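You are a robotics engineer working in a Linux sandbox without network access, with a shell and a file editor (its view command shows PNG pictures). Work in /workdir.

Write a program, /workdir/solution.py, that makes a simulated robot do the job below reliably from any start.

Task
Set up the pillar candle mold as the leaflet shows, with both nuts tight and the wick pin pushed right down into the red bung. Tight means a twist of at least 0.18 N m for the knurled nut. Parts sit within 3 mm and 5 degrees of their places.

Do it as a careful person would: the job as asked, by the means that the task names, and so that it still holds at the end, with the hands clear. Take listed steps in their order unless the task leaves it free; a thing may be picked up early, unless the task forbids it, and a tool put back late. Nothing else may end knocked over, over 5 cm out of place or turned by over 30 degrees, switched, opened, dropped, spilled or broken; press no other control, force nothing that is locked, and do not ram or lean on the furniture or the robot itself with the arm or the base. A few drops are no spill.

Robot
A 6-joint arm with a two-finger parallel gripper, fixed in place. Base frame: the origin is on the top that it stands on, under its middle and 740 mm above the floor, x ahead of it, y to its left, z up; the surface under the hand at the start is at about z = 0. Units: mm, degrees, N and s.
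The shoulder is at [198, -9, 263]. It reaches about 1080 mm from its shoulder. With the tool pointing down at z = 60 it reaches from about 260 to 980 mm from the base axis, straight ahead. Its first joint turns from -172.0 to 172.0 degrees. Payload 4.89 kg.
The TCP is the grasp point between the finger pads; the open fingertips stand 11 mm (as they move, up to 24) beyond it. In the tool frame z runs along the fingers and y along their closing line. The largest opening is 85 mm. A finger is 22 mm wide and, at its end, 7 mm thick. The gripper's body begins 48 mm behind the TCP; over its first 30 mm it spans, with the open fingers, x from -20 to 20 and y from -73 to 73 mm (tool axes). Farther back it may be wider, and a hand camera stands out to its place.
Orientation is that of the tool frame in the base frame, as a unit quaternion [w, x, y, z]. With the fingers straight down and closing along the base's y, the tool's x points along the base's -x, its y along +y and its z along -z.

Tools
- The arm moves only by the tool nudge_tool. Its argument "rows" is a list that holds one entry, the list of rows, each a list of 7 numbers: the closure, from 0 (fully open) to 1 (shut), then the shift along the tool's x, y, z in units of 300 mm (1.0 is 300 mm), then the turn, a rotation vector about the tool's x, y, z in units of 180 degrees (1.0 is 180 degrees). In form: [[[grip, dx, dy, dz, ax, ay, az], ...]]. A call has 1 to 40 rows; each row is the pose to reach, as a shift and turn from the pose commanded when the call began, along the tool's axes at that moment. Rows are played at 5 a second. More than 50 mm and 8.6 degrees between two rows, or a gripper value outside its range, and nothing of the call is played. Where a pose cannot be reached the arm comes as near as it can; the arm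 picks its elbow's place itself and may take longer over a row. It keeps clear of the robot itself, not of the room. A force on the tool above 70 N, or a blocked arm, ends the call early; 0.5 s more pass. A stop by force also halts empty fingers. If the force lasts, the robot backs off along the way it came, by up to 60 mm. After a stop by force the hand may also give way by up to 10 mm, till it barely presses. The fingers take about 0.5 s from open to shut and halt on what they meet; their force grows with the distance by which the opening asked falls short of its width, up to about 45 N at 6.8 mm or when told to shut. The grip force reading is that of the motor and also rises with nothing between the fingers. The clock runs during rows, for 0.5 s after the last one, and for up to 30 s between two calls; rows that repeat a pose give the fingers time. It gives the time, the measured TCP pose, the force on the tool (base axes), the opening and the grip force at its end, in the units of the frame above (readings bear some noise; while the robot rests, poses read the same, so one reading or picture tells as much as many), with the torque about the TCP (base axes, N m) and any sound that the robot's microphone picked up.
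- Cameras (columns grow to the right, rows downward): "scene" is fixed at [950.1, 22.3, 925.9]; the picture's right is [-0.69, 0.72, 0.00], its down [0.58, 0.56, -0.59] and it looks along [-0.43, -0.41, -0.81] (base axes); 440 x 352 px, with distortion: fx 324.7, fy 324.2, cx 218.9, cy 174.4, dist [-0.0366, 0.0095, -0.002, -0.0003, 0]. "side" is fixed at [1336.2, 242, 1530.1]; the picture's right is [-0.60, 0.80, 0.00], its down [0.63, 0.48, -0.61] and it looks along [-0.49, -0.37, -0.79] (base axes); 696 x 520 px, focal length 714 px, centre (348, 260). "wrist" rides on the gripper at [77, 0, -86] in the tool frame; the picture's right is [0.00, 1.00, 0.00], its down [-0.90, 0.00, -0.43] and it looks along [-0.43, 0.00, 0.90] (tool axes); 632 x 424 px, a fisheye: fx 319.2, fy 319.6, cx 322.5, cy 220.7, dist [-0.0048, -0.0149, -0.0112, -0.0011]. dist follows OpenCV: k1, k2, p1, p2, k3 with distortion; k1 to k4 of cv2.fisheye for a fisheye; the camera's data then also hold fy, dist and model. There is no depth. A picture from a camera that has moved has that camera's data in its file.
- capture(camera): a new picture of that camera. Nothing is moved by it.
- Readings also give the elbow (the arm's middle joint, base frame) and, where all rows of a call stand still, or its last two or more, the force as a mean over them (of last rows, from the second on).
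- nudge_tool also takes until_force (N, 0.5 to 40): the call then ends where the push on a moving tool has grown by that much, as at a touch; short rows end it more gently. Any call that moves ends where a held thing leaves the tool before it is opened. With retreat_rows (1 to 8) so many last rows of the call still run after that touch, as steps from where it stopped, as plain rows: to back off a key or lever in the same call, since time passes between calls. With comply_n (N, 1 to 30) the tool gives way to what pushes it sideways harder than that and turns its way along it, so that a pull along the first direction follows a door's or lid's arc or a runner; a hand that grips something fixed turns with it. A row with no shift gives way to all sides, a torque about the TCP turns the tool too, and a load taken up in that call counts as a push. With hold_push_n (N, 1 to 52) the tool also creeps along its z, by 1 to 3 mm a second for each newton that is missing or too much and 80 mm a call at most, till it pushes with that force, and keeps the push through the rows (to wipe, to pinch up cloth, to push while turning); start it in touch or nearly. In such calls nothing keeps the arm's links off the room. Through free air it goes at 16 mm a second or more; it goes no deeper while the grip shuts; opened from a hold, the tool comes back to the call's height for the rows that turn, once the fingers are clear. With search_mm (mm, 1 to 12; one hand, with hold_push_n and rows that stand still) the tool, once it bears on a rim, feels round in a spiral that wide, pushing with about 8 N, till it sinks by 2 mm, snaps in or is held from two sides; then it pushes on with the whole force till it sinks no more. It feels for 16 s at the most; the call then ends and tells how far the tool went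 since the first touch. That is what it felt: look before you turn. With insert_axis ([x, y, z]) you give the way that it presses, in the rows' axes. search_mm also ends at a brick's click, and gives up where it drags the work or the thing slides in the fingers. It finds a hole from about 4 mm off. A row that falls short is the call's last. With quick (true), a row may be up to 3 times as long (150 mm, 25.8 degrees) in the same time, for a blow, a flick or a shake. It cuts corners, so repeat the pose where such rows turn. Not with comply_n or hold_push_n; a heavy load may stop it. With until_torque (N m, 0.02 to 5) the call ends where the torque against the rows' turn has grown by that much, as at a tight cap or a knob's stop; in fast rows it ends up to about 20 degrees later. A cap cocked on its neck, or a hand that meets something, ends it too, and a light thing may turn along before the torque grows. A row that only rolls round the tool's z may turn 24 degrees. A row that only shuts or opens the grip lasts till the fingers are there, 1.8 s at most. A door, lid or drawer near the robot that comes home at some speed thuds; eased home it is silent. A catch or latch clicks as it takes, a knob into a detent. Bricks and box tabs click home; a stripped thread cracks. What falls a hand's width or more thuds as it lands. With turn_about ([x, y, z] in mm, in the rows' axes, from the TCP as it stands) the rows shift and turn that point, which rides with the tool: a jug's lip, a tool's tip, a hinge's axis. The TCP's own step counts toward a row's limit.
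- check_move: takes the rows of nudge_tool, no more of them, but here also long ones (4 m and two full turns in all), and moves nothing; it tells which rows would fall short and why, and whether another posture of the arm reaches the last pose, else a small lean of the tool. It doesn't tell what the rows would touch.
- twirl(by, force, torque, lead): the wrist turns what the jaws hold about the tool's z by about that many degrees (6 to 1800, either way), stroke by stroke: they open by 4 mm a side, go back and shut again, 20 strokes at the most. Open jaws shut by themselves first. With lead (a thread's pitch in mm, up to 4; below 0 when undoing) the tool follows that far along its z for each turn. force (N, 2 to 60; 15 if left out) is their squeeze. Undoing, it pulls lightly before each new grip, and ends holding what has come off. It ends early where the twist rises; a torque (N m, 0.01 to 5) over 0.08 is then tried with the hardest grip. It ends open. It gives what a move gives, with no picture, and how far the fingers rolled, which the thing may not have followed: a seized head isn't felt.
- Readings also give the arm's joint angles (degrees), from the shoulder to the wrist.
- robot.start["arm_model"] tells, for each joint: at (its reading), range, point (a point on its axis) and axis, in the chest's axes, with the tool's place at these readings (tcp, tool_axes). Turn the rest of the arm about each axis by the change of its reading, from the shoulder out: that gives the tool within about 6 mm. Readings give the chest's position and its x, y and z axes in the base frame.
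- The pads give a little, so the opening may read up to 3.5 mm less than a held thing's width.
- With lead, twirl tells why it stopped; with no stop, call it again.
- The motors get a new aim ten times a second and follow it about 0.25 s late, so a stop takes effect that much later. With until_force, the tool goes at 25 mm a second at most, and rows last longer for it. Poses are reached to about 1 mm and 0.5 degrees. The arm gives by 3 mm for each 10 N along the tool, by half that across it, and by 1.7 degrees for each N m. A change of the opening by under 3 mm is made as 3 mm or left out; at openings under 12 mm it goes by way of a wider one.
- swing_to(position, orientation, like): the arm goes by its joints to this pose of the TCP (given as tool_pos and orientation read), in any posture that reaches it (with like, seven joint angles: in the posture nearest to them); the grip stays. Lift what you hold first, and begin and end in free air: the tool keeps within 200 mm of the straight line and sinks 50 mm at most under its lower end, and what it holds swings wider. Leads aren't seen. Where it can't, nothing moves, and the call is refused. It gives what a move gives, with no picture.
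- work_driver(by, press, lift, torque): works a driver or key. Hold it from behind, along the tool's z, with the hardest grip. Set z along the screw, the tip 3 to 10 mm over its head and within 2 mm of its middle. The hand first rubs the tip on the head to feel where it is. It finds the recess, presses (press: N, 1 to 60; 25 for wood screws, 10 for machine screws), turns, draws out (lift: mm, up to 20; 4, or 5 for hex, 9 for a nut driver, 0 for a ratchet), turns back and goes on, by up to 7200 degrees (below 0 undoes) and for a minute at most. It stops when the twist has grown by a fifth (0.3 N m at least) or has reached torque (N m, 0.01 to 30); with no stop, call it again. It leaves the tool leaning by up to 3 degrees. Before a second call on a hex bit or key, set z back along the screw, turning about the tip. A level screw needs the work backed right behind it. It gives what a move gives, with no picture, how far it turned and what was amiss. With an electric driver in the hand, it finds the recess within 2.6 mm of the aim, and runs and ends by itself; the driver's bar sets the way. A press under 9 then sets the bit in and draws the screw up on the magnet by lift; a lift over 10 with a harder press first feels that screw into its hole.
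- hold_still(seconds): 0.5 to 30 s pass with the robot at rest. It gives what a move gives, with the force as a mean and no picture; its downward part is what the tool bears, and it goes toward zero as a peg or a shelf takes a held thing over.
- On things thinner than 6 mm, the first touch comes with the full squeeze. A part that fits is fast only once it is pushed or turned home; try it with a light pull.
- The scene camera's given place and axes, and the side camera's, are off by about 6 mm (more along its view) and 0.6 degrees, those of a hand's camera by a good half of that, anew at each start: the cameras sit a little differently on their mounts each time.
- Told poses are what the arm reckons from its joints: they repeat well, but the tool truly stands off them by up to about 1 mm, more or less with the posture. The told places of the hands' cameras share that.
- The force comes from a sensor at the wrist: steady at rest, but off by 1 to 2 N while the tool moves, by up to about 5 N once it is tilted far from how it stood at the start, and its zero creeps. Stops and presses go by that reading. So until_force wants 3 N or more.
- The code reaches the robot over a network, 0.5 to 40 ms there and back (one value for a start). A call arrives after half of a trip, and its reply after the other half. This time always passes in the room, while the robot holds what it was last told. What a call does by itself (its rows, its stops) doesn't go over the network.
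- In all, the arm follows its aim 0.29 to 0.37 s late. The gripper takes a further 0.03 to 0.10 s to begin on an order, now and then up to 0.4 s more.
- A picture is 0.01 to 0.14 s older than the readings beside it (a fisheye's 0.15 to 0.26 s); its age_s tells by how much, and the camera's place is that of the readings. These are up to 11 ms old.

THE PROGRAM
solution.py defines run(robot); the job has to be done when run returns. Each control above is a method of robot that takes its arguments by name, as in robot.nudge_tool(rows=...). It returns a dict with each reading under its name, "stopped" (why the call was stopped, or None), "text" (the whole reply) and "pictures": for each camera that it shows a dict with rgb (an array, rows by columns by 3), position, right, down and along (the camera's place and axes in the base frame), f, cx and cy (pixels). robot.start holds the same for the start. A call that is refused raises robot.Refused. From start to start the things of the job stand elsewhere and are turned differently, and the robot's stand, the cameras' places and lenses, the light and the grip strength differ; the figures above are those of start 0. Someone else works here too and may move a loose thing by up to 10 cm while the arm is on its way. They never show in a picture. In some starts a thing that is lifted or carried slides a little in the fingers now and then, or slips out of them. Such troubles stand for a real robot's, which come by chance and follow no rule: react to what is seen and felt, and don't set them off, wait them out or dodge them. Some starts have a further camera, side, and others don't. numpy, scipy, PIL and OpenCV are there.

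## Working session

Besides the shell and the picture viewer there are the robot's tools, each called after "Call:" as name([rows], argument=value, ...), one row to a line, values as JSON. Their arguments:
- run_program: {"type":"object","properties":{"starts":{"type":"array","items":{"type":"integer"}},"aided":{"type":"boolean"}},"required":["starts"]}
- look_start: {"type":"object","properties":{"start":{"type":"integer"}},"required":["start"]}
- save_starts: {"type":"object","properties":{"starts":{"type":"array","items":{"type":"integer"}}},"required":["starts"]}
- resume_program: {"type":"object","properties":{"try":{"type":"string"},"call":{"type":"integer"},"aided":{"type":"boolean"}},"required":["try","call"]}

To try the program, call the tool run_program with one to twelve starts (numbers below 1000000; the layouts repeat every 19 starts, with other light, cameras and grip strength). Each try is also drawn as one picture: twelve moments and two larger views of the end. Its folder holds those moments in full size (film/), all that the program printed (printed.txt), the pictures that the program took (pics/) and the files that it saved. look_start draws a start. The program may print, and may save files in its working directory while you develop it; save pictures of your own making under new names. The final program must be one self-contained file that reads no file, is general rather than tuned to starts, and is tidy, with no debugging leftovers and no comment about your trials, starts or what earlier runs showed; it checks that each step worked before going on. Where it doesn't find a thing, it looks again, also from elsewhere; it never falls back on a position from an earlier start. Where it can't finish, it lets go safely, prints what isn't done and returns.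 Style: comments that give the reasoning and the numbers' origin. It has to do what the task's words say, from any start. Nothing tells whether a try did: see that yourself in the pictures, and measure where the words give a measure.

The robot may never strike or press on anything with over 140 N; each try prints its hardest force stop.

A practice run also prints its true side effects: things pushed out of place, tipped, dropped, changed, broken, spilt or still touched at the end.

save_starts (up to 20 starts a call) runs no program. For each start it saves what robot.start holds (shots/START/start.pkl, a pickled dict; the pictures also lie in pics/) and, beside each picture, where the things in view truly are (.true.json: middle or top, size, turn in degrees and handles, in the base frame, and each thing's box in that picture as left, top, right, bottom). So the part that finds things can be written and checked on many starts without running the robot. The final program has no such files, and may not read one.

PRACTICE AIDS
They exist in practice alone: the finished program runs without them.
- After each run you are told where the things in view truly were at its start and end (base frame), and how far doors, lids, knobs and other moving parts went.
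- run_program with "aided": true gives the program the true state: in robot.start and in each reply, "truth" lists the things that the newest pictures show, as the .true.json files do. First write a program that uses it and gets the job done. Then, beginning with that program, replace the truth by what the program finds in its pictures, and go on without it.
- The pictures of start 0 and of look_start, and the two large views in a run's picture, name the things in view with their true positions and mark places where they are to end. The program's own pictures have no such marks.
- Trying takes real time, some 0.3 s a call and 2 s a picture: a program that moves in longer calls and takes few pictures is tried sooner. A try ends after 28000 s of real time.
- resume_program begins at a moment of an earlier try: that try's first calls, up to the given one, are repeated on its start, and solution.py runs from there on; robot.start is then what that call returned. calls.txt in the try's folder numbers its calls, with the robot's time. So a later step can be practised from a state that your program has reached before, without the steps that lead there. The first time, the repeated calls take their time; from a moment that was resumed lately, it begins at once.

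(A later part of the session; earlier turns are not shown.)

```bash
cd /workdir && cat src/c_world.py
```

```text
# ---------------------------------------------------------------- the things
# Sizes are in mm, measured on the parts. A thing's frame stands at the middle
# of its foot, with z up and x along its length.

def circle(radius, z, count):
    angles = np.arange(count) * 2 * np.pi / count
    return np.c_[radius * np.cos(angles), radius * np.sin(angles), np.full(count, float(z))]


def gap_of(*overs):
    """Signed distance to a solid, from how far a point lies beyond each pair of its faces."""
    return np.sqrt(sum(np.maximum(over, 0) ** 2 for over in overs)) + np.minimum(reduce(np.maximum, overs), 0)


class Shape:
    """A thing's solids, to keep clear of, and its edges, to look for in pictures."""

    def __init__(self, clear=False, spacing=2.0):
        self.clear, self.spacing = clear, spacing
        self.points, self.tangents = np.zeros((0, 3)), np.zeros((0, 3))
        self.solids, self.blocks, self.drums = [], [], []  # distance functions, points on each solid, round sides
        self.section = None
        self.halo = None

    def add_edge(self, points, tangents):
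        self.points = np.r_[self.points, points]
        self.tangents = np.r_[self.tangents, np.broadcast_to(tangents, points.shape)]

    def strung(self, a, b):
        count = max(1, int(np.linalg.norm(np.subtract(b, a)) / self.spacing))
        return np.linspace(a, b, 2 * count + 1)[1::2]

    def line(self, a, b):
        self.add_edge(self.strung(a, b), np.subtract(b, a) / np.linalg.norm(np.subtract(b, a)))
        return self

    def ring(self, radius, z, x=0.0):
        spokes = circle(1, 0, max(12, int(2 * np.pi * radius / self.spacing)))
        self.add_edge(spokes * radius + [x, 0, z], np.cross(UP, spokes))
        return self

    def drum(self, radius, low, high, x=0.0, sides=True):
        """An upright cylinder; its two side lines depend on where it is seen from."""
        if sides:
            self.drums.append((radius, low, high, x))
        self.solids.append(lambda u, v, z: gap_of(np.sqrt((u - x) ** 2 + v * v) - radius, np.maximum(low - z, z - high)))
        levels = np.linspace(low, high, 2 + int((high - low) / 25))
        self.blocks.append(np.concatenate([circle(radius, z, 12) + [x, 0, 0] for z in levels]))
        return self

    def box(self, length, width, height, x=0.0):
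        half = np.array([length, width, height]) / 2
        middle = np.array([x, 0, height / 2])
        self.solids.append(lambda u, v, z: gap_of(abs(u - x) - half[0], abs(v) - half[1], abs(z - half[2]) - half[2]))
        corners = middle + half * np.array(list(itertools.product((-1, 1), repeat=3)))
        sides = [(a, b) for a, b in itertools.combinations(corners, 2) if np.sum(a != b) == 1]
        for a, b in sides:
            self.line(a, b)
        self.blocks.append(np.concatenate([np.linspace(a, b, 2 + int(np.linalg.norm(b - a) / 20)) for a, b in sides]))
        return self

    def easel(self, length, depth, height, lean):
        """A sheet that rises from the x axis and leans back toward +y, over its base."""
        slant = np.hypot(lean, height)
        self.solids.append(lambda u, v, z: gap_of(abs(u) - length / 2, np.maximum(-z, z - height),
                                                  np.maximum(v - depth, (z * lean - v * height) / slant)))
        corners = [(-length / 2, 0, 0), (length / 2, 0, 0), (length / 2, lean, height), (-length / 2, lean, height)]
        for a, b in zip(corners, np.roll(corners, 1, axis=0)):
            self.line(a, b)
        self.blocks.append(np.r_[self.points, [(x, depth, 0) for x in (-length / 2, length / 2)]])
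        # Only the sheet has to show, and its unprinted margins tell best where it ends.
        middle = np.array([0, lean / 2, height / 2])
        self.core, self.halo = (np.concatenate([(self.points[::3] - middle) * scale + middle + [0, 2, 0] for scale in scales])
                                for scales in ((0.93, 0.75, 0.2), (1.15,)))
        return self

    def turned(self, profile, rings):
        """The half section (radius, height) of a round part, and which of its corners show as edges."""
        self.section = np.zeros((700, 160), np.uint8)  # 5 cells to the mm
        cv2.fillPoly(self.section, [np.round(5 * np.array(profile)).astype(np.int32)], 1)
        self.section = cv2.erode(self.section, np.ones((3, 3)), borderValue=0)
        for corner in rings:
            self.ring(*profile[corner])
        return self

    def gap(self, points):
        x, y, z = np.ascontiguousarray(np.moveaxis(points, -1, 0))
        return reduce(np.minimum, (solid(x, y, z) for solid in self.solids))

    def inside(self, points):
        if self.section is None:
            return self.gap(points) < -0.2
        cells = [np.round(5 * points[..., 2]), np.round(5 * np.hypot(points[..., 0], points[..., 1]))]
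        return ndimage.map_coordinates(self.section, cells, order=0) > 0

    @cached_property
    def hull(self):
        return np.concatenate(self.blocks)

    @cached_property
    def core(self):
        """Some 60 points spread through the material."""
        points = np.random.default_rng(0).uniform(self.hull.min(axis=0), self.hull.max(axis=0), (4000, 3))
        return points[self.inside(points) & (self.gap(points) < -1.6)][:60]

    def beside(self, rest):
        """Points just beside the thing when it rests so."""
        if self.halo is not None:
            return apply(rest, self.halo)
        core, spokes = apply(rest, self.core), circle(1, 0, 16)
        corners = core[(core @ spokes.T).argmax(axis=0)]
        ring = corners * [1, 1, 0] + 20 * spokes + core[:, 2].mean() * UP
        return np.r_[ring, (ring + np.roll(ring, 1, axis=0)) / 2]

    def edges(self, eye):
        """The edge points that face eye, with their tangents, in the thing's frame."""
        points, tangents = [self.points], [self.tangents]
        for radius, low, high, x in self.drums:
            toward = np.arctan2(eye[1], eye[0] - x)
            aside = np.arccos(min(1.0, radius / np.hypot(eye[1], eye[0] - x)))
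            for angle in (toward - aside, toward + aside) if aside else ():
                foot = np.array([x + radius * np.cos(angle), radius * np.sin(angle), 0])
                points.append(self.strung(foot + low * UP, foot + high * UP))
                tangents.append(np.broadcast_to(UP, points[-1].shape))
        points, tangents = np.concatenate(points), np.concatenate(tangents)
        if self.clear:
            return points, tangents
        free = ~self.inside(sight_lines(points, eye)).any(axis=0)
        return points[free], tangents[free]


def sight_lines(points, eye):
    """Samples along the first 400 mm from each point toward eye, denser near the point."""
    rays = eye - points
    lengths = np.linalg.norm(rays, axis=-1, keepdims=True)
    return points + np.minimum(np.geomspace(0.8, 400, 30)[:, None, None], lengths) * rays / lengths


PLATE_TOP = 16.0
STUD_SPAN = 56.0
STUD_TOP = 140.0
PIN_FOOT = 6.0  # in its holder

PLATE = Shape(spacing=3).box(150, 80, PLATE_TOP).ring(29.3, PLATE_TOP)
for side in (-1, 1):
    PLATE.box(22, 22, 4, 86 * side).drum(3, PLATE_TOP, STUD_TOP, STUD_SPAN * side).ring(2.8, STUD_TOP, STUD_SPAN * side)
HOLDER = Shape().box(45, 45, 42)
LEAFLET = Shape(spacing=10).easel(420, 193, 265, 140)
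STAND = Shape(spacing=50).box(360, 390, 110)


@dataclass(eq=False)
class Kind:
    name: str
    shape: Shape
    height: float
    width: float    # across the faces that the pads take
    tip: float      # height of the fingertips over the foot when it is held
    squeeze: float  # the opening asked for to hold it
    entry: float    # height of the foot when it first meets what takes it
    seat: float     # height of the foot in the finished mold
    tilts: tuple    # how it can come to rest, as turns about its x; the first is the right way up

    def rest(self, tilt):
        """Its pose on the table with that tilt, its bulk over the origin."""
        if self is PIN and not tilt:
            return frame((0, 0, PIN_FOOT))
        T = turn("x", tilt)
        return shifted(T, dy=-apply(T, self.shape.core * UP)[:, 1].mean(), dz=-apply(T, self.shape.hull)[:, 2].min())


BUNG = Kind("bung", Shape().drum(28, 0, 3.5).drum(23.7, 3.5, 18).turned(
    [(1.7, 0), (28, 0), (28, 3.5), (23.7, 3.5), (23.7, 15.5), (21.5, 18), (6.3, 18), (1.7, 13)], (0, 1, 2, 3, 4, 5, 6)),
    height=18, width=47.4, tip=9.5, squeeze=38, entry=PLATE_TOP, seat=8, tilts=(0, 180, 110))
TUBE = Kind("tube", Shape(clear=True, spacing=3).drum(27, 0, 90).turned(
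    [(24, 0), (27, 0), (27, 90), (24, 90)], (1, 2, 3)),
    height=90, width=54, tip=66, squeeze=46, entry=26, seat=12, tilts=(0, 90))
COLLAR = Kind("collar", Shape().drum(23.5, 0, 8).drum(29, 8, 22).turned(
    [(20, 0), (23.5, 0), (23.5, 8), (29, 8), (29, 22), (26, 22), (20, 10)], range(7)),
    height=22, width=58, tip=9.5, squeeze=52, entry=102, seat=94, tilts=(0, 180, 90))
BAR = Kind("bar", Shape().box(138, 22, 10).ring(4, 10, -STUD_SPAN).ring(4, 10, STUD_SPAN).ring(4.3, 10),
           height=10, width=22, tip=2.5, squeeze=0, entry=STUD_TOP, seat=116, tilts=(0, 90))
NUT = Kind("nut", Shape(spacing=1.5).drum(7, 0, 4).drum(14, 4, 16).turned(
    [(3, 0), (7, 0), (7, 4), (14, 4), (14, 16), (3, 16)], range(6)),
    height=16, width=28, tip=4.5, squeeze=0, entry=STUD_TOP, seat=126, tilts=(0, 180, 90))
PIN = Kind("pin", Shape(spacing=1.5).drum(1.5, 0, 113, sides=False).drum(8, 113, 135).turned(
    [(0, 0), (1.5, 0), (1.5, 113), (7.4, 113.6), (8, 115), (8, 133), (7.4, 134.4), (0, 135)], (3, 6)),
    height=135, width=16, tip=118, squeeze=0, entry=126, seat=13, tilts=(0, 86.7))


@dataclass(eq=False)
class Thing:
    shape: Shape
    pose: np.ndarray
    kind: Kind = None     # for the parts of the mold
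    fitted: bool = False

    def gap(self, points):
        return self.shape.gap(apply(inverse(self.pose), points))


class World:
    """What is known of the table."""

    def __init__(self):
        self.plate = self.leaflet = self.holder = None
        self.things = [Thing(STAND, frame((-20, -25)))]

    def add(self, shape, pose, kind=None):
        self.things.append(Thing(shape, pose, kind))
        return self.things[-1]

    def parts(self, kind=None):
        return [t for t in self.things if t.kind and kind in (None, t.kind)]

    def on_plate(self, along, z):
        return self.plate.pose @ frame((along, 0, z))

    def gap(self, points, ignore=()):
        """Distance from each point to the nearest thing."""
        return reduce(np.minimum, (t.gap(points) for t in self.things if t not in ignore))

    def shows(self, points, eye, ignore=()):
        """Which of the points are not hidden from eye by an opaque thing."""
        clear = [t for t in self.things if t.shape.clear]
        return self.gap(sight_lines(points, eye)[6:], (*ignore, *clear)).min(axis=0) > 0


def finger_outline(opening):
    """Points on one finger, in the tool frame: its pad, then the links that carry it."""
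    half, tip = opening / 2, fingertip(opening)
    # Each row is a corner of its side view: y, z and the half width along x there.
    pad = [(half, tip - 37, 11), (half, tip, 11), (half + 7, tip, 11), (half + 9, tip - 20, 11), (half + 15, tip - 36, 11)]
    links = [(half, tip - 37, 11), (half + 15, tip - 36, 11), (half + 31, tip - 46, 14), (max(half + 33, 58), tip - 62, 18),
             (max(half + 28, 64), -66, 20), (60, -92, 20), (38, -100, 20), (8, -82, 20), (half + 4, tip - 52, 19)]
    pieces = []
    for corners in (pad, links):
        outline = np.concatenate([np.linspace(a, b, 3, endpoint=False) for a, b in zip(corners, corners[1:])] + [corners[-1:]])
        pieces.append(np.array([(x * w, y, z) for y, z, w in outline for x in (-1, -0.33, 0.33, 1)]))
    return pieces


@lru_cache(maxsize=None)
def hand_hull(opening):
    """Points on the outside of the hand and wrist, in the tool frame."""
    finger = np.concatenate(finger_outline(opening))
    camera = itertools.product((40, 64, 82, 100), (-15, 0, 15), (-78, -115))
    plug = itertools.product((-40, -55), (-20, 0, 20), (-85, -135))
    body = [circle(radius, z, 16) for radius, z in ((20, -50), (38, -88), (40, -130), (45, -165), (62, -197))]
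    return np.concatenate([finger, finger * [1, -1, 1], list(camera), list(plug), *body])
```

```bash
cd /workdir && cat src/d_view.py
```

```text
# ---------------------------------------------------------------- pictures

def ramp(values, low, high):
    return np.clip((values - low) / (high - low), 0, 1)


def nudged(pose, change, about=None):
    """pose, shifted by change[:3] and turned by the rotation vector change[3:], in its own frame or that of about."""
    step = frame(change[:3], cv2.Rodrigues(np.radians(np.asarray(change[3:], float)))[0])
    return pose @ step if about is None else about @ step @ inverse(about) @ pose


def grid(*spans):
    """All changes for nudged; each span is 0, or how far to go either way and the step."""
    return list(itertools.product(*(np.arange(-s[0], s[0] + 1e-6, s[1]) if s else (0,) for s in spans)))


class Camera:
    """What all pictures of one camera share."""

    def __init__(self):
        self.mount = np.eye(4)  # from its told pose to its true one
        self.table = None       # the table's colour as it sees it


class View:
    """One picture, with its lens model and what is derived from its colours."""

    def __init__(self, picture, camera, opening=None, tool=None):
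        self.picture, self.camera = picture, camera
        axes = np.array([picture["right"], picture["down"], picture["along"]], float).T
        self.told = frame(picture["position"], Rotation.from_matrix(axes).as_matrix())
        self.rgb = cv2.GaussianBlur(picture["rgb"].astype(np.float32), (0, 0), 0.8)
        # Black pixels lie outside the fisheye's circle.
        self.open = cv2.erode((self.rgb.max(axis=2) > 8).astype(np.uint8), np.ones((7, 7)), borderValue=0)
        if tool is not None:
            for piece, side in itertools.product(finger_outline(opening), (-1, 1)):
                self.paint(self.open, apply(tool, piece * [1, side, 1]), 0, 2)
            self.paint(self.open, apply(tool, np.r_[circle(38, -78, 24), circle(38, -90, 24)]), 0, 4)
        self.likeness = lru_cache(maxsize=None)(self.likeness)

    @property
    def pose(self):
        return self.told @ self.camera.mount

    @property
    def eye(self):
        return self.pose[:3, 3]

    def pixels(self, points):
        """Where points of the base frame appear: column and row."""
        x, y, z = np.ascontiguousarray(np.moveaxis(apply(inverse(self.pose), points), -1, 0), np.float32)
        lens, k = self.picture, self.picture.get("dist")
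        k = [0.0] * 5 if k is None else [float(value) for value in k]
        if lens.get("model") == "fisheye":
            r = np.sqrt(x * x + y * y) + 1e-9
            angle = np.arctan2(r, z)
            # Past 72 degrees, outside the picture, the polynomial would fold back.
            a2 = np.minimum(angle, 1.25) ** 2
            scale = angle * (1 + a2 * (k[0] + a2 * (k[1] + a2 * (k[2] + a2 * k[3])))) / r
            u, v = x * scale, y * scale
        else:
            x, y = (np.clip(c / np.maximum(z, 1e-3), -2, 2) for c in (x, y))
            r2 = x * x + y * y
            scale = 1 + r2 * (k[0] + r2 * (k[1] + r2 * k[4]))
            u = x * scale + 2 * k[2] * x * y + k[3] * (r2 + 2 * x * x)
            v = y * scale + 2 * k[3] * x * y + k[2] * (r2 + 2 * y * y)
        return np.stack([u * lens["f"] + lens["cx"], v * lens.get("fy", lens["f"]) + lens["cy"]], -1)

    def normals(self, points, tangents):
        """Pixels of edge points, and the edge's unit normal there."""
        pixels = self.pixels(points)
        along = self.pixels(points + 0.5 * tangents) - pixels
        return pixels, along[..., ::-1] * [1, -1] / (np.linalg.norm(along, axis=-1, keepdims=True) + 1e-9)

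    @staticmethod
    def sample(image, pixels):
        """The image's values at the pixels; 0 outside it."""
        places = pixels.reshape(-1, 2).astype(np.float32)
        # remap takes maps of at most 32767 columns, so they are folded into rows.
        folded = np.resize(places, (len(places) // 1024 + 1, 1024, 2)) if len(places) else np.zeros((1, 1, 2), np.float32)
        return cv2.remap(image, folded, None, cv2.INTER_LINEAR).ravel()[:len(places)].reshape(pixels.shape[:-1])

    def paint(self, image, points, value, margin=0):
        """Fills the convex outline of the points, widened by margin pixels."""
        outline = cv2.convexHull(np.round(self.pixels(points)).astype(np.int32))
        cv2.fillConvexPoly(image, outline, value)
        if margin:
            cv2.polylines(image, [outline], True, value, 2 * margin)
        return image

    @cached_property
    def tones(self):
        """Brightness, redness and blueness as logarithms, so that light and colour cast only add."""
        red, green, blue = np.moveaxis(np.log(cv2.GaussianBlur(self.rgb, (0, 0), 0.7) + 6), -1, 0)
        return np.array([(red + green + blue) / 3, red - green, blue - green])

    def likeness(self, shape):
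        """For each pixel, how much its colour is the thing's, from 0 to 1.

        The ramps lie midway between the table's colour and the thing's."""
        light, red, blue = self.tones - self.camera.table[:, None, None]
        grey = (blue - red) / 0.36  # 0 on the brown table, 1 on white or steel, over 2 on blue
        pale = ramp(grey, 0.45, 0.7) * ramp(grey, 1.8, 1.4)
        if shape is BUNG.shape:
            return ramp(red, 0.25, 0.45)
        if shape is BAR.shape:
            return ramp(grey, 1.5, 2.1)
        if shape is NUT.shape:  # brass, or nearly white where it mirrors a lamp
            return np.maximum(ramp(blue, -0.2, -0.32) * ramp(red, 0.35, 0.25), ramp(light, 0.55, 0.7) * ramp(grey, 0.9, 0.6))
        if shape is PIN.shape:
            return ramp(light, -0.3, -0.5) * ramp(grey, 0.3, 0.6) * ramp(grey, 1.8, 1.4)
        if shape is HOLDER:
            return ramp(blue, -0.04, -0.09)
        if shape is TUBE.shape:  # it takes the table's brown half way to grey; before pale things it can't be told
            return ramp(grey, 0.12, 0.32) * ramp(grey, 1.8, 1.4) * ramp(light, -0.6, -0.45) * (1 - 0.6 * ramp(light, 0.1, 0.3))
        return pale * ramp(light, -0.3, -0.05)

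    @cached_property
    def channels(self):
        """Grey and two colour differences; the latter count more, as shadows hardly change them."""
        red, green, blue = np.moveaxis(self.rgb, -1, 0)
        return np.array([(red + green + blue) / 3, 1.2 * (red - green), 1.2 * (blue - green)])

    @cached_property
    def grain(self):
        """Edge direction as cosine and sine of twice its normal's angle, faded where no edge stands out of the noise."""
        gx, gy = (ndimage.gaussian_filter(self.channels, (0, 0.8, 0.8), order=order) for order in ((0, 0, 1), (0, 1, 0)))
        energy = (gx * gx + gy * gy).sum(axis=0)
        energy += 5 * np.median(energy[self.open > 0])
        return (gx * gx - gy * gy).sum(axis=0) / energy, 2 * (gx * gy).sum(axis=0) / energy

    def support(self, points, tangents):
        """For each edge point, from -1 to 1: whether the picture has an edge there that runs its way."""
        pixels, normals = self.normals(points, tangents)
        x, y = normals[..., 0], normals[..., 1]
        return self.sample(self.grain[0], pixels) * (x * x - y * y) + self.sample(self.grain[1], pixels) * 2 * x * y

    def trace(self, points, tangents, reach):
        """Finds the picture's edge near each edge point, up to reach pixels across it.

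        Returns its place, its normal and a weight from 0 to 1."""
        pixels, normals = self.normals(points, tangents)
        offsets = np.arange(-reach - 1, reach + 1.01, 0.5)
        strip = (pixels[:, None, None] + offsets[:, None, None] * normals[:, None, None]
                 + np.array([-1.0, 0, 1])[:, None] * (normals[:, None, None, ::-1] * [1, -1]))
        profile = np.array([self.sample(channel, strip).mean(axis=2) for channel in self.channels])
        slope = np.linalg.norm(profile[..., 2:] - profile[..., :-2], axis=0)
        left, middle, right = slope[:, :-2], slope[:, 1:-1], slope[:, 2:]
        # Of several edges, the nearer one is preferred unless it is much fainter.
        merit = (middle >= left) * (middle > right) * np.sqrt(middle) * np.exp(-(offsets[2:-2] / reach) ** 2)
        best = np.arange(len(points)), merit.argmax(axis=1)
        peak = offsets[2:-2][best[1]] + 0.25 * (right - left)[best] / np.maximum((2 * middle - left - right)[best], 1e-6)
        weight = (merit[best] > 0) * ramp(middle[best], 1.5, 8)
        return pixels + np.clip(peak, -reach, reach)[:, None] * normals, normals, weight


class Sighting:
    """A shape as some views should show it, with the means to fit its pose to them."""

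    def __init__(self, shape, views, world=None, ignore=()):
        self.shape, self.views, self.world, self.ignore = shape, views, world, ignore

    def edges(self, view, pose):
        """The edge points that the view can show, in the shape's frame."""
        points, tangents = self.shape.edges(apply(inverse(pose), view.eye))
        placed = apply(pose, points)
        shown = view.sample(view.open, view.pixels(placed)) > 0
        if self.world:
            shown &= self.world.shows(placed, view.eye, self.ignore)
        return points[shown], tangents[shown]

    def supports(self, poses, pose):
        """Mean edge support of poses that all look about like pose."""
        poses = np.asarray(poses)
        turns, total, count = poses[:, :3, :3].transpose(0, 2, 1), 0.0, 0
        for view in self.views:
            points, tangents = (part[::3 if len(poses) > 1 else 1] for part in self.edges(view, pose))
            total += view.support(points @ turns + poses[:, None, :3, 3], tangents @ turns).sum(axis=1)
            count += len(points)
        return total / max(count, 15)

    def search(self, pose, changes, about=None):
        """The best supported of the poses that the changes make of pose."""
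        poses = [nudged(pose, change, about) for change in changes]
        return poses[np.argmax(self.supports(poses, pose))]

    def refine(self, place, spread, reaches=(3, 2, 1.5), starts=None):
        """Least squares on the traced edges; returns the pose that fits.

        place(x) gives a pose, and spread how large each x is likely to be.
        starts may give for each view a pose at which to trace the first time."""
        x = np.zeros(len(spread))
        for reach in reaches:
            traced = []
            for view, pose in zip(self.views, starts or itertools.repeat(place(x))):
                points, tangents = self.edges(view, pose)
                if len(points):
                    traced.append((view, points, *view.trace(apply(pose, points), tangents @ pose[:3, :3].T, reach)))

            def misses(x):
                pose = place(x)
                return np.concatenate([x / spread] + [
                    weight * ((view.pixels(apply(pose, points)) - found) * normals).sum(axis=1)
                    for view, points, found, normals, weight in traced])

            for scale in (20, 3, 1) if starts else (reach / 3,) * 3:
                now = misses(x)
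                J = np.array([(misses(x + step) - now) / 0.01 for step in 0.01 * np.eye(len(x))]).T
                # Cauchy weights keep a wrongly traced edge from pulling.
                trust = 1 / (1 + (now / scale) ** 2)
                trust[:len(x)] = 1
                x = x - np.linalg.solve(J.T @ (trust[:, None] * J), J.T @ (trust * now))
            starts = None
        return place(x)

    @cached_property
    def telling(self):
        """For each view, the pixels whose colour tells something: not those of known things of the same colour."""
        masks = []
        for view in self.views:
            masks.append(view.open.copy())
            for thing in self.world.things if self.world else ():
                if thing not in self.ignore:
                    for solid in thing.shape.blocks:
                        area = view.paint(np.zeros_like(view.open), apply(thing.pose, solid), 1, 2) & view.open
                        if area.any() and cv2.mean(view.likeness(self.shape), area)[0] > 0.2:
                            masks[-1][area > 0] = 0
        return masks

    def fill(self, spots, offsets):
        """Mean likeness at each spot plus each set of offsets, over the views that show it.

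        A quarter of a blank view is added, so that what is hardly seen counts little."""
        total, count = 0.0, 0.25
        for view, telling in zip(self.views, self.telling):
            pixels = view.pixels(spots[:, None, None] + offsets)
            shown = view.sample(telling, pixels).astype(float)
            if self.world:
                shown *= self.world.shows(spots + offsets.mean(axis=(0, 1)), view.eye, self.ignore)[:, None, None]
            total = total + (view.sample(view.likeness(self.shape), pixels) * shown).mean(axis=2)
            count = count + shown.mean(axis=2)
        return total / count

    def propose(self, rest, spots, yaws, keep):
        """The few distinct poses, of rest put on the spots and turned by the yaws, where its colour shows best."""
        core = apply(rest, self.shape.core)
        probe = spots[:, None] + core[np.argsort(np.hypot(core[:, 0], core[:, 1]))[:4]]
        hits = [view.sample(view.likeness(self.shape) * telling, view.pixels(probe)).mean(axis=1)
                for view, telling in zip(self.views, self.telling)]
        spots = spots[np.max(hits, axis=0) > 0.3]
        if self.world and len(spots):
            spots = spots[self.world.gap(spots + core.mean(axis=0), self.ignore) > 0]
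        if not len(spots):
            return []
        inner, outer = (self.fill(spots, np.array([apply(turn("z", yaw), points) for yaw in yaws]))
                        for points in (core, self.shape.beside(rest)))
        fills = inner - outer
        best, poses = fills.max(axis=1), []
        while len(poses) < keep and best.max() > 0.12:
            k = best.argmax()
            poses.append(upright(*spots[k], yaws[fills[k].argmax()]) @ rest)
            best[np.linalg.norm(spots - spots[k], axis=1) < 28] = 0
        return poses

    def settle(self, pose, reach, spin):
        """Slides a resting pose by up to reach mm, and turns it by up to spin degrees, onto the picture's edges."""
        middle = frame(apply(pose, self.shape.core).mean(axis=0))
        slide, twist = (reach, reach / 6), spin and (spin, spin / 4)
        pose = self.search(pose, grid(slide, slide, 0, 0, 0, twist), middle)
        return self.refine(lambda x: nudged(pose, (x[0], x[1], 0, 0, 0, x[2]), middle), np.array([5, 5, spin + 1e-3]))

    def quality(self, pose):
        """From 0 to 1: its edges have to be there, and its colour has to stand out from what is round it."""
        fill = self.fill(np.zeros((1, 3)), apply(pose, self.shape.core)[None])[0, 0]
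        return max(self.supports([pose], pose)[0], 0) * max(fill - 0.5 * self.surround(pose), 0)

    def surround(self, pose):
        """Mean likeness in a band round the outline."""
        total = count = 0.0
        for view, telling in zip(self.views, self.telling):
            outline = apply(pose, self.shape.hull)
            band = view.paint(view.paint(np.zeros_like(view.open), outline, 1, 9), outline, 0, 3) * telling
            total, count = total + view.likeness(self.shape)[band > 0].sum(), count + band.sum()
        return total / max(count, 1)


def spots_round(middle, reach, step):
    """A grid on the table within reach of middle."""
    line = np.arange(-reach, reach + 1, step)
    spots = np.stack(np.meshgrid(line, line, [0.0]), -1).reshape(-1, 3)
    return spots[np.linalg.norm(spots, axis=1) <= reach] + [middle[0], middle[1], 0]


def table_colour(views, middle):
    """The commonest colour round middle."""
    spots, tones = spots_round(middle, 350, 10), []
    for view in views:
        pixels = view.pixels(spots)
        pixels = pixels[view.sample(view.open, pixels) > 0]
        tones.append([view.sample(tone, pixels) for tone in view.tones])
    tones = np.concatenate(tones, axis=1)
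    colour = np.median(tones, axis=1)
    for width in (0.2, 0.1):
        colour = np.median(tones[:, np.abs(tones[1:].T - colour[1:]).max(axis=1) < width], axis=1)
    return colour


def table_outline(views, middle):
    """The convex outline of the largest patch of the table's colour near middle."""
    line = np.arange(-900.0, 900, 8)
    spots = np.stack(np.meshgrid(line + middle[0], line + middle[1], [0.0]), -1)[:, :, 0]
    bare = np.zeros(spots.shape[:2], bool)
    for view in views:
        light, red, blue = view.tones - view.camera.table[:, None, None]
        bare |= view.sample(view.open * (np.maximum(abs(red), abs(blue)) < 0.06) * (light > -0.7), view.pixels(spots)) > 0
    patches, _ = ndimage.label(ndimage.binary_opening(bare, np.ones((5, 5))))
    largest = np.bincount(patches[patches > 0]).argmax()
    return cv2.convexHull(spots[patches == largest][:, :2].astype(np.float32))[:, 0]


def inset(outline, points):
    """How far the points lie inside a convex outline that runs anticlockwise."""
    sides = np.roll(outline, -1, axis=0) - outline
    inward = sides[:, ::-1] * [-1, 1] / np.linalg.norm(sides, axis=1, keepdims=True)
    return (points[..., :2] @ inward.T - (outline * inward).sum(axis=1)).min(axis=-1)
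```

```bash
cd /workdir && cat src/e_job.py dev/truth_eyes.py
```

```text
# ---------------------------------------------------------------- the job

@dataclass
class Plan:
    """How a part is taken and set down: the tool's yaw at both ends, and its hold."""
    pick_yaw: float
    place_yaw: float
    pitch: float
    offset: float   # from the bar's middle, along the tool's x
    opening: float

    def tool(self, kind, pose, yaw):
        """The tool's pose that holds a part standing at pose."""
        # A leaning pad's lower corner dips by 11 mm * sin(pitch).
        lift = 11 * abs(np.sin(np.radians(self.pitch)))
        pads = upright(*pose[:3, 3], yaw) @ frame((self.offset, 0, kind.tip + lift))
        return hanging(pads[:3, 3], yaw, self.pitch) @ frame((0, 0, -fingertip(kind.width)))


class Slipped(Trouble):
    """The part is no longer held as it was taken; it has to be found and taken anew."""


class Job:
    def __init__(self, robot):
        self.arm = Arm(robot)
        self.world = World()
        self.eyes = Eyes(robot, self.arm, self.world)
        self.reaches = self.arm.kinematics.reaches
        self.held = None   # the part between the fingers
        self.hold = None   # its pose in the tool frame

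    # -------- moving about

    def clearance(self, poses, opening=None, ignore=()):
        """The least distance from the hand, with what it holds, to anything else, for each pose."""
        hull = hand_hull(self.arm.opening if opening is None else opening)
        if self.held:
            hull = np.r_[hand_hull(self.held.kind.width), apply(self.hold, self.held.hull())]
        points = np.array([apply(T, hull) for T in poses])
        return self.world.gap(points, (self.held, *ignore)).min(axis=1)

    def travel(self, goal, rest=2):
        """Goes up, across and down to goal, no higher than it takes to clear everything."""
        arm = self.arm
        arm.settle()
        low = max(arm.pose[2, 3], goal[2, 3])
        ends = min(self.clearance([arm.pose, goal]))
        for z in np.arange(low, 420, 15):
            way = arm.path(at_height(goal, z), 12, at_height(arm.pose, z))
            if min(self.clearance(way)) >= (20 if z > low else min(20, ends - 1)):
                break
        legs = [at_height(arm.pose, z), at_height(goal, z), goal]
        poses, here = [], arm.pose
        for leg in legs:
            leg = self.within_reach(leg) if leg is not goal else leg
            if not np.allclose(leg, here, atol=0.05):
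                poses += arm.path(leg, 40, here)
                here = leg
        stopped = arm.play(poses + [goal] * max(rest, not poses))
        log('travel', np.round(goal[:3, 3]), 'z', z, stopped, quiet=not stopped)
        if stopped and self.held:
            raise Slipped(f"the {self.held.kind.name} was lost on the way")
        if stopped or distance(arm.pose, goal) > 3:
            raise Trouble(f"the arm did not get to {np.round(goal[:3, 3])}: {stopped}")

    def within_reach(self, T):
        """T, or the nearest pose toward the middle of the arm's range that it reaches."""
        outward = T[:2, 3] - self.arm.kinematics.foot
        step = 10 * outward / np.linalg.norm(outward) * (-1 if np.linalg.norm(outward) > 550 else 1)
        for k in range(40):
            if self.reaches(shifted(T, *(k * step))):
                return shifted(T, *(k * step))
        return T

    # -------- planning

    def plan(self, part, goal):
        """The roomiest hold that the arm reaches both where the part is and at goal."""
        kind, options = part.kind, []
        picks = yaw_of(part.pose) + np.arange(0, 360, 180 if kind is BAR else 10)
        places = yaw_of(goal) + np.arange(0, 360, 180 if kind is BAR else 15)
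        offsets = (0, -15, 15, -30, 30) if kind is BAR else (0,)
        for pitch, offset, spare in itertools.product((0, -8, 8, -16, 16, -25, 25), offsets, (14, 8)):
            plan = Plan(0, 0, pitch, offset, kind.width + spare)
            ends = []
            for pose, yaws, opening in ((part.pose, picks, plan.opening), (goal, places, kind.width + 8)):
                tools = [plan.tool(kind, pose, yaw) for yaw in yaws]
                points = np.array([apply(T, hand_hull(opening)) for T in tools])
                # The fingertips come close to what the part rests on; that is meant.
                gaps = self.world.gap(points, [part])
                if pose is goal:
                    gaps = np.where(points[..., 2] < pose[2, 3] + kind.tip + 12, np.maximum(gaps, 12), gaps)
                gaps = gaps.min(axis=1)
                costs = 100 / np.clip(gaps, 0.1, 25) + 2 * self.hidden(tools, pose, part)
                # The camera toward the base leaves the last joint free to turn both ways.
                costs += np.abs(wrap(yaws - self.arm.kinematics.bearing(pose) - 180)) / 90
                ends.append([(c, yaw, T) for c, g, yaw, T in zip(costs, gaps, yaws, tools) if g > 1.5])
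            if all(ends):
                ends = [sorted(end, key=lambda option: option[0]) for end in ends]
                own = abs(pitch) / 2 + abs(offset) / 5 + (14 - spare) / 2
                options.append((own + ends[0][0][0] + ends[1][0][0], own, plan, ends))
        best = (np.inf, None)
        for least, own, plan, ends in sorted(options, key=lambda option: option[0]):
            if least >= best[0]:
                break
            found = [next(((c, yaw) for c, yaw, T in end if self.reachable(T)), None) for end in ends]
            if all(found) and own + found[0][0] + found[1][0] < best[0]:
                plan.pick_yaw, plan.place_yaw = found[0][1], found[1][1]
                best = (own + found[0][0] + found[1][0], plan)
        log('plan', kind.name, round(best[0], 1), best[1] and np.array(list(vars(best[1]).values()), float))
        return best[1]

    def reachable(self, T):
        return self.reaches(T) and self.reaches(shifted(T, dz=90))

    def hidden(self, tools, pose, part):
        """For each tool pose, whether something stands between the raised camera and the part."""
        cameras = np.array([apply(shifted(T, dz=45), (77, 0, -86)) for T in tools])
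        target = apply(pose, (0, 0, part.kind.height))
        sight = target + np.linspace(0.1, 1, 16)[:, None] * (cameras[:, None] - target)
        return self.world.gap(sight, [part]).min(axis=1) < 8

    # -------- taking a part

    def fetch(self, part, goal):
        """Takes the part and lifts it; returns the plan that it is held by."""
        arm, kind = self.arm, part.kind
        for _ in range(8):
            plan = self.plan(part, goal)
            if plan is None:
                raise Trouble(f"there is no room to take the {kind.name}")
            arm.opening = plan.opening
            planned = part.pose
            # A look from high up guards the way down, a look from close by aims the hand.
            for rise in (110, kind.height - kind.tip + 22):
                self.travel(self.within_reach(shifted(self.pick_pose(plan, part, planned), dz=rise)))
                seen = self.eyes.update(part)
                if not seen or distance(part.pose, planned) > 8:
                    break
            else:
                pick = self.pick_pose(plan, part, planned)
                if self.clearance([pick], ignore=[part])[0] > 1 and self.take(part, pick):
                    return plan
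                continue
            if not seen:
                self.search(part)
        raise Trouble(f"the {kind.name} could not be taken")

    def pick_pose(self, plan, part, planned):
        spin = wrap(2 * (yaw_of(part.pose) - yaw_of(planned))) / 2 if part.kind is BAR else 0
        return plan.tool(part.kind, part.pose, plan.pick_yaw + spin)

    def take(self, part, pick):
        arm, kind = self.arm, part.kind
        arm.move(at_height(pick, arm.pose[2, 3]))
        if not arm.feel(pick[2, 3], 5, 5):
            opening = arm.opening
            arm.grip(kind.squeeze)
            log('grip', kind.name, arm.width, arm.reading['grasp_force'])
            if self.gripping(kind):
                self.held = part
                self.hold = inverse(pick) @ upright(*part.pose[:3, 3], yaw_of(pick))
                return True
            arm.grip(opening)
        log('take failed', arm.pose[2, 3] - pick[2, 3])
        arm.move(shifted(pick, dz=kind.height - kind.tip + 22))
        return False

    def gripping(self, kind):
        # The pads give up to 3.5 mm, the bung's rubber some more.
        least = kind.squeeze + 1 if kind is BUNG else kind.width - 5
        return least < self.arm.width < kind.width + 2

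    def check_hold(self):
        """Measures how the part sits in the fingers."""
        kind = self.held.kind
        hold = self.eyes.in_hand(self.held, self.hold) if self.gripping(kind) else None
        if hold is None:
            raise Slipped(f"the {kind.name} slipped out")
        self.hold = hold

    def carry(self, plan, goal):
        """Brings the held part over goal, its foot 12 mm over where it first meets something."""
        kind = self.held.kind
        above = upright(*goal[:2, 3], kind.entry + 12, plan.place_yaw)
        self.travel(at_height(above, max(above[2, 3], STUD_TOP + 15)) @ inverse(self.hold))
        self.check_hold()
        self.travel(above @ inverse(self.hold))
        self.check_hold()
        self.arm.move(above @ inverse(self.hold), rest=1)

    def foot(self):
        """Height of the held part's foot."""
        return (self.arm.measured @ self.hold)[2, 3]

    def lower(self, z, force=4.0, step=2.0):
        """Lowers the held part's foot to z; true when it met something first."""
        return self.arm.feel(z - (self.arm.pose @ self.hold)[2, 3] + self.arm.pose[2, 3], force, step)

    def release(self):
        arm, part = self.arm, self.held
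        part.pose = arm.measured @ self.hold
        arm.grip(part.kind.width + 8)
        self.held = None

    def rise(self, by):
        self.arm.move(shifted(self.arm.pose, dz=by))
        self.arm.settle()

    # -------- the steps

    def fit(self, part, along=0.0):
        kind = part.kind
        goal = self.world.on_plate(along, kind.seat)
        for _ in range(5):
            try:
                plan = self.fetch(part, goal)
                if kind is PIN:
                    self.rise(50)
                self.carry(plan, goal)
                getattr(self, "seat_" + kind.name)(part, goal, plan)
                part.pose, part.fitted = goal, True
                return
            except Slipped as slip:
                log('SLIP', slip, self.arm.reading.get('heard'), np.round(self.arm.pose[:3, 3]), self.arm.width)
                self.held = None
                self.arm.grip(MAX_OPENING)
                self.search(part)
        raise Trouble(f"the {kind.name} kept slipping")

    def press(self, point, yaw, opening, top, force):
        """Presses with the fingertips over point, where something stands about top high.

        Returns the height at which it stands afterwards."""
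        arm, tip = self.arm, fingertip(opening)
        arm.grip(opening)
        arm.move(hanging((*point[:2], arm.pose[2, 3]), yaw))
        arm.feel(top + tip - 3, 4, 4)
        before = arm.measured[2, 3] - tip
        arm.push(force, 12)
        pressed = arm.measured[2, 3] - tip
        log('press', round(before, 1), round(pressed, 1), 'want', top, arm.force)
        self.rise(0.3 * force + 12)
        return pressed

    def seat_bung(self, part, goal, plan):
        arm = self.arm
        met = self.lower(BUNG.seat - 1, 8)
        log('bung foot', met, self.foot(), arm.force)
        self.release()
        self.rise(25)
        self.eyes.note()
        self.press(goal[:2, 3], plan.place_yaw, 0, BUNG.seat + BUNG.height, 48)
        self.eyes.note()

    def seat_tube(self, part, goal, plan):
        arm = self.arm
        met = self.lower(TUBE.seat - 1, 12)
        log('tube foot', met, self.foot(), arm.force)
        self.release()
        self.rise(40)
        self.eyes.note()
        self.press(goal[:2, 3], plan.place_yaw, 44, TUBE.seat + TUBE.height, 48)
        self.eyes.note()

    def seat_collar(self, part, goal, plan):
        arm = self.arm
        met = self.lower(COLLAR.seat - 1, 6)
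        log('collar foot', met, self.foot(), arm.force)
        self.release()
        self.rise(30)
        self.eyes.note()
        self.press(goal[:2, 3], plan.place_yaw, 48, COLLAR.seat + COLLAR.height, 15)
        self.eyes.note()

    def seat_bar(self, part, goal, plan):
        arm = self.arm
        met = self.lower(BAR.seat - 1, 6, 3)
        log('bar foot', met, self.foot(), arm.force)
        if self.foot() > BAR.entry - 3:
            arm.push(8, 10, search_mm=4)
            self.lower(BAR.seat - 1, 6, 3)
            log('bar foot', met, self.foot(), arm.force)
        self.release()
        self.rise(45)
        self.eyes.note()

    def seat_nut(self, part, goal, plan):
        arm = self.arm
        met = self.lower(128, 5)
        log('nut foot', met, self.foot(), arm.force)
        if self.foot() > 135:
            arm.push(8, 10, search_mm=4)
            log('nut foot', met, self.foot(), arm.force)
        self.release()
        self.rise(30)
        self.eyes.note()
        self.screw(goal, plan.place_yaw, 132, 1950 if not any(p.fitted and p.kind is NUT for p in self.world.parts) else 2400)

    def screw(self, goal, yaw, foot, degrees):
        arm = self.arm
        arm.opening = NUT.width + 10
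        tool = hanging((*goal[:2, 3], foot + NUT.tip + fingertip(NUT.width)), yaw)
        self.travel(shifted(tool, dz=25), 0)
        arm.feel(tool[2, 3], 5, 5)
        done, stopped = 0, None
        while degrees - done > 30 and not stopped:
            rolled, stopped = arm.twirl(min(degrees - done, 1800), 0.3, 1.0)
            done += abs(rolled)
            log('twirl', rolled, stopped, arm.pose[2, 3], arm.reading.get('heard'))
        self.rise(30)
        self.eyes.note()
        return done, stopped

    def seat_pin(self, part, goal, plan):
        arm = self.arm
        met = self.lower(PIN.seat - 1, 18, 4)
        log('pin foot', met, self.foot(), arm.force)
        self.release()
        self.rise(40)
        self.eyes.note()
        self.press(goal[:2, 3], plan.place_yaw, 0, PIN.seat + PIN.height, 46)
        self.eyes.note()

    def search(self, part):
        self.eyes.search(part)

    def run(self):
        self.eyes.survey(self)
        of = lambda kind: [p for p in self.world.parts if p.kind is kind]
        for kind in (BUNG, TUBE, COLLAR, BAR):
            self.fit(of(kind)[0])
        for nut, along in zip(of(NUT), (-STUD_SPAN, STUD_SPAN)):
            self.fit(nut, along)
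        for along in (-STUD_SPAN, STUD_SPAN, -STUD_SPAN):
            goal = self.world.on_plate(along, NUT.seat)
            self.screw(goal, self.arm.kinematics.bearing(goal) + 180, NUT.seat, 720)
        self.fit(of(PIN)[0])
        self.rise(60)


def run(robot):
    job = Job(robot)
    try:
        job.run()
    except Trouble as trouble:
        print("Not done:", trouble)
import pickle
NAMES={'silicone bung':BUNG,'clear mold tube':TUBE,'pouring collar':COLLAR,'clamp bar':BAR,'knurled nut':NUT,'wick pin':PIN}
LOG=[]
def log(*a,quiet=False):
    if not quiet: print(*[np.round(x,1) if isinstance(x,(float,np.ndarray)) else x for x in a],file=open('log.txt','a'))
class Eyes:
    def __init__(self,robot,arm,world):
        self.robot,self.arm,self.world=robot,arm,world; self.n=0
    def snap(self,tag,camera='wrist'):
        o=self.robot.capture(camera=camera)
        import zlib
        c=dict(o['pictures'][camera]); c['png']=cv2.imencode('.png',c.pop('rgb'))[1]
        pickle.dump(dict(tag=tag,camera=camera,pic=c,arm={k:v for k,v in self.arm.reading.items() if k not in('pictures','truth')},truth=o['truth'],plate=self.world.plate,held=self.job.held and self.job.held.kind.name,hold=self.job.hold),open(f'v{self.n:03d}.pkl','wb')); self.n+=1
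        return o['truth']
    def pose(self,t):
        k=NAMES[t['name']]; return upright(*t['centre'][:2],t['centre'][2]-k.height/2,t['yaw'])
    def survey(self,job):
        self.job=job; w=self.world; arm=self.arm
        T=self.robot.start['truth']
        pin=[t for t in T if t['name']=='wick pin'][0]
        w.holder=upright(*pin['centre'][:2],0,pin['yaw']); w.plate=w.holder@frame((-199.3,-80.4,0))
        arm.move(at_height(arm.pose,max(340,arm.pose[2,3])))
        allT=list(T)
        for u in (-150,150):
            arm.move(job.within_reach(hanging(apply(w.plate,(u,-30,330)),yaw_of(w.plate)-90,8)),rest=2); allT+=self.snap('survey')
        allT+=self.snap('survey','scene')
        for t in allT[::-1]:
            if t['name']=='leaflet': w.leaflet=upright(*t['centre'][:2],0,t['yaw'])
            if t['name'] in NAMES:
                k=NAMES[t['name']]; P=self.pose(t)
                same=[p for p in w.parts if p.kind is k]
                if len(same)<(2 if k is NUT else 1) and all(distance(p.pose,P)>20 for p in same): w.parts.append(Part(k,P))
        log([p.kind.name for p in w.parts], w.leaflet is not None)
    def match(self,T,part,P):
        c=apply(P,(0,0,part.kind.height/2))
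        ts=[t for t in T if NAMES.get(t['name']) is part.kind and not any(p is not part and p.kind is part.kind and distance(p.pose,self.pose(t))<10 for p in self.world.parts)]
        return min(ts,key=lambda t:np.linalg.norm(c-t['centre'])) if ts else None
    def update(self,part,camera='wrist'):
        T=self.snap('update:'+part.kind.name,camera); seen=False
        for p in self.world.parts:
            t=self.match(T,p,p.pose)
            if p.fitted or t is None: continue
            P=self.pose(t)
            if distance(P,p.pose)>3 or t['tilt']>3: log('MOVED',p.kind.name,p.pose[:3,3],t)
            if p is part and t['tilt']>10: raise Trouble('tipped')
            p.pose=P; seen|=p is part
        return seen
    def in_hand(self,part,hold):
        T=self.snap('held:'+part.kind.name); P=self.arm.measured@hold
        t=self.match(T,part,P)
        if t is None: return None
        e=self.pose(t)[:3,3]-P[:3,3]
        if np.linalg.norm(e)>2 or t['tilt']>1: log('SLID',part.kind.name,self.arm.measured[:3,:3].T@e,t['tilt'])
        if np.linalg.norm(e)>30: return None
        return hold if np.linalg.norm(e)<1.5 else inverse(self.arm.measured)@shifted(P,*e)
    def note(self):
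        T=self.snap('note')
        Pi=inverse(self.world.plate)
        log('   note',[(t['name'].split()[-1],*np.round(apply(Pi,t['centre'])).astype(int).tolist(),t['tilt']) for t in T if t['name'] in NAMES and np.abs(apply(Pi,t['centre'])[:2]/[70,30]).max()<1][-3:])
    def search(self,part):
        self.job.travel(self.job.within_reach(at_height(self.arm.pose,max(250,self.arm.pose[2,3]))))
        self.robot.hold_still(seconds=2)
        if not self.update(part,'scene') and not self.update(part): raise Trouble('lost '+part.kind.name)
```

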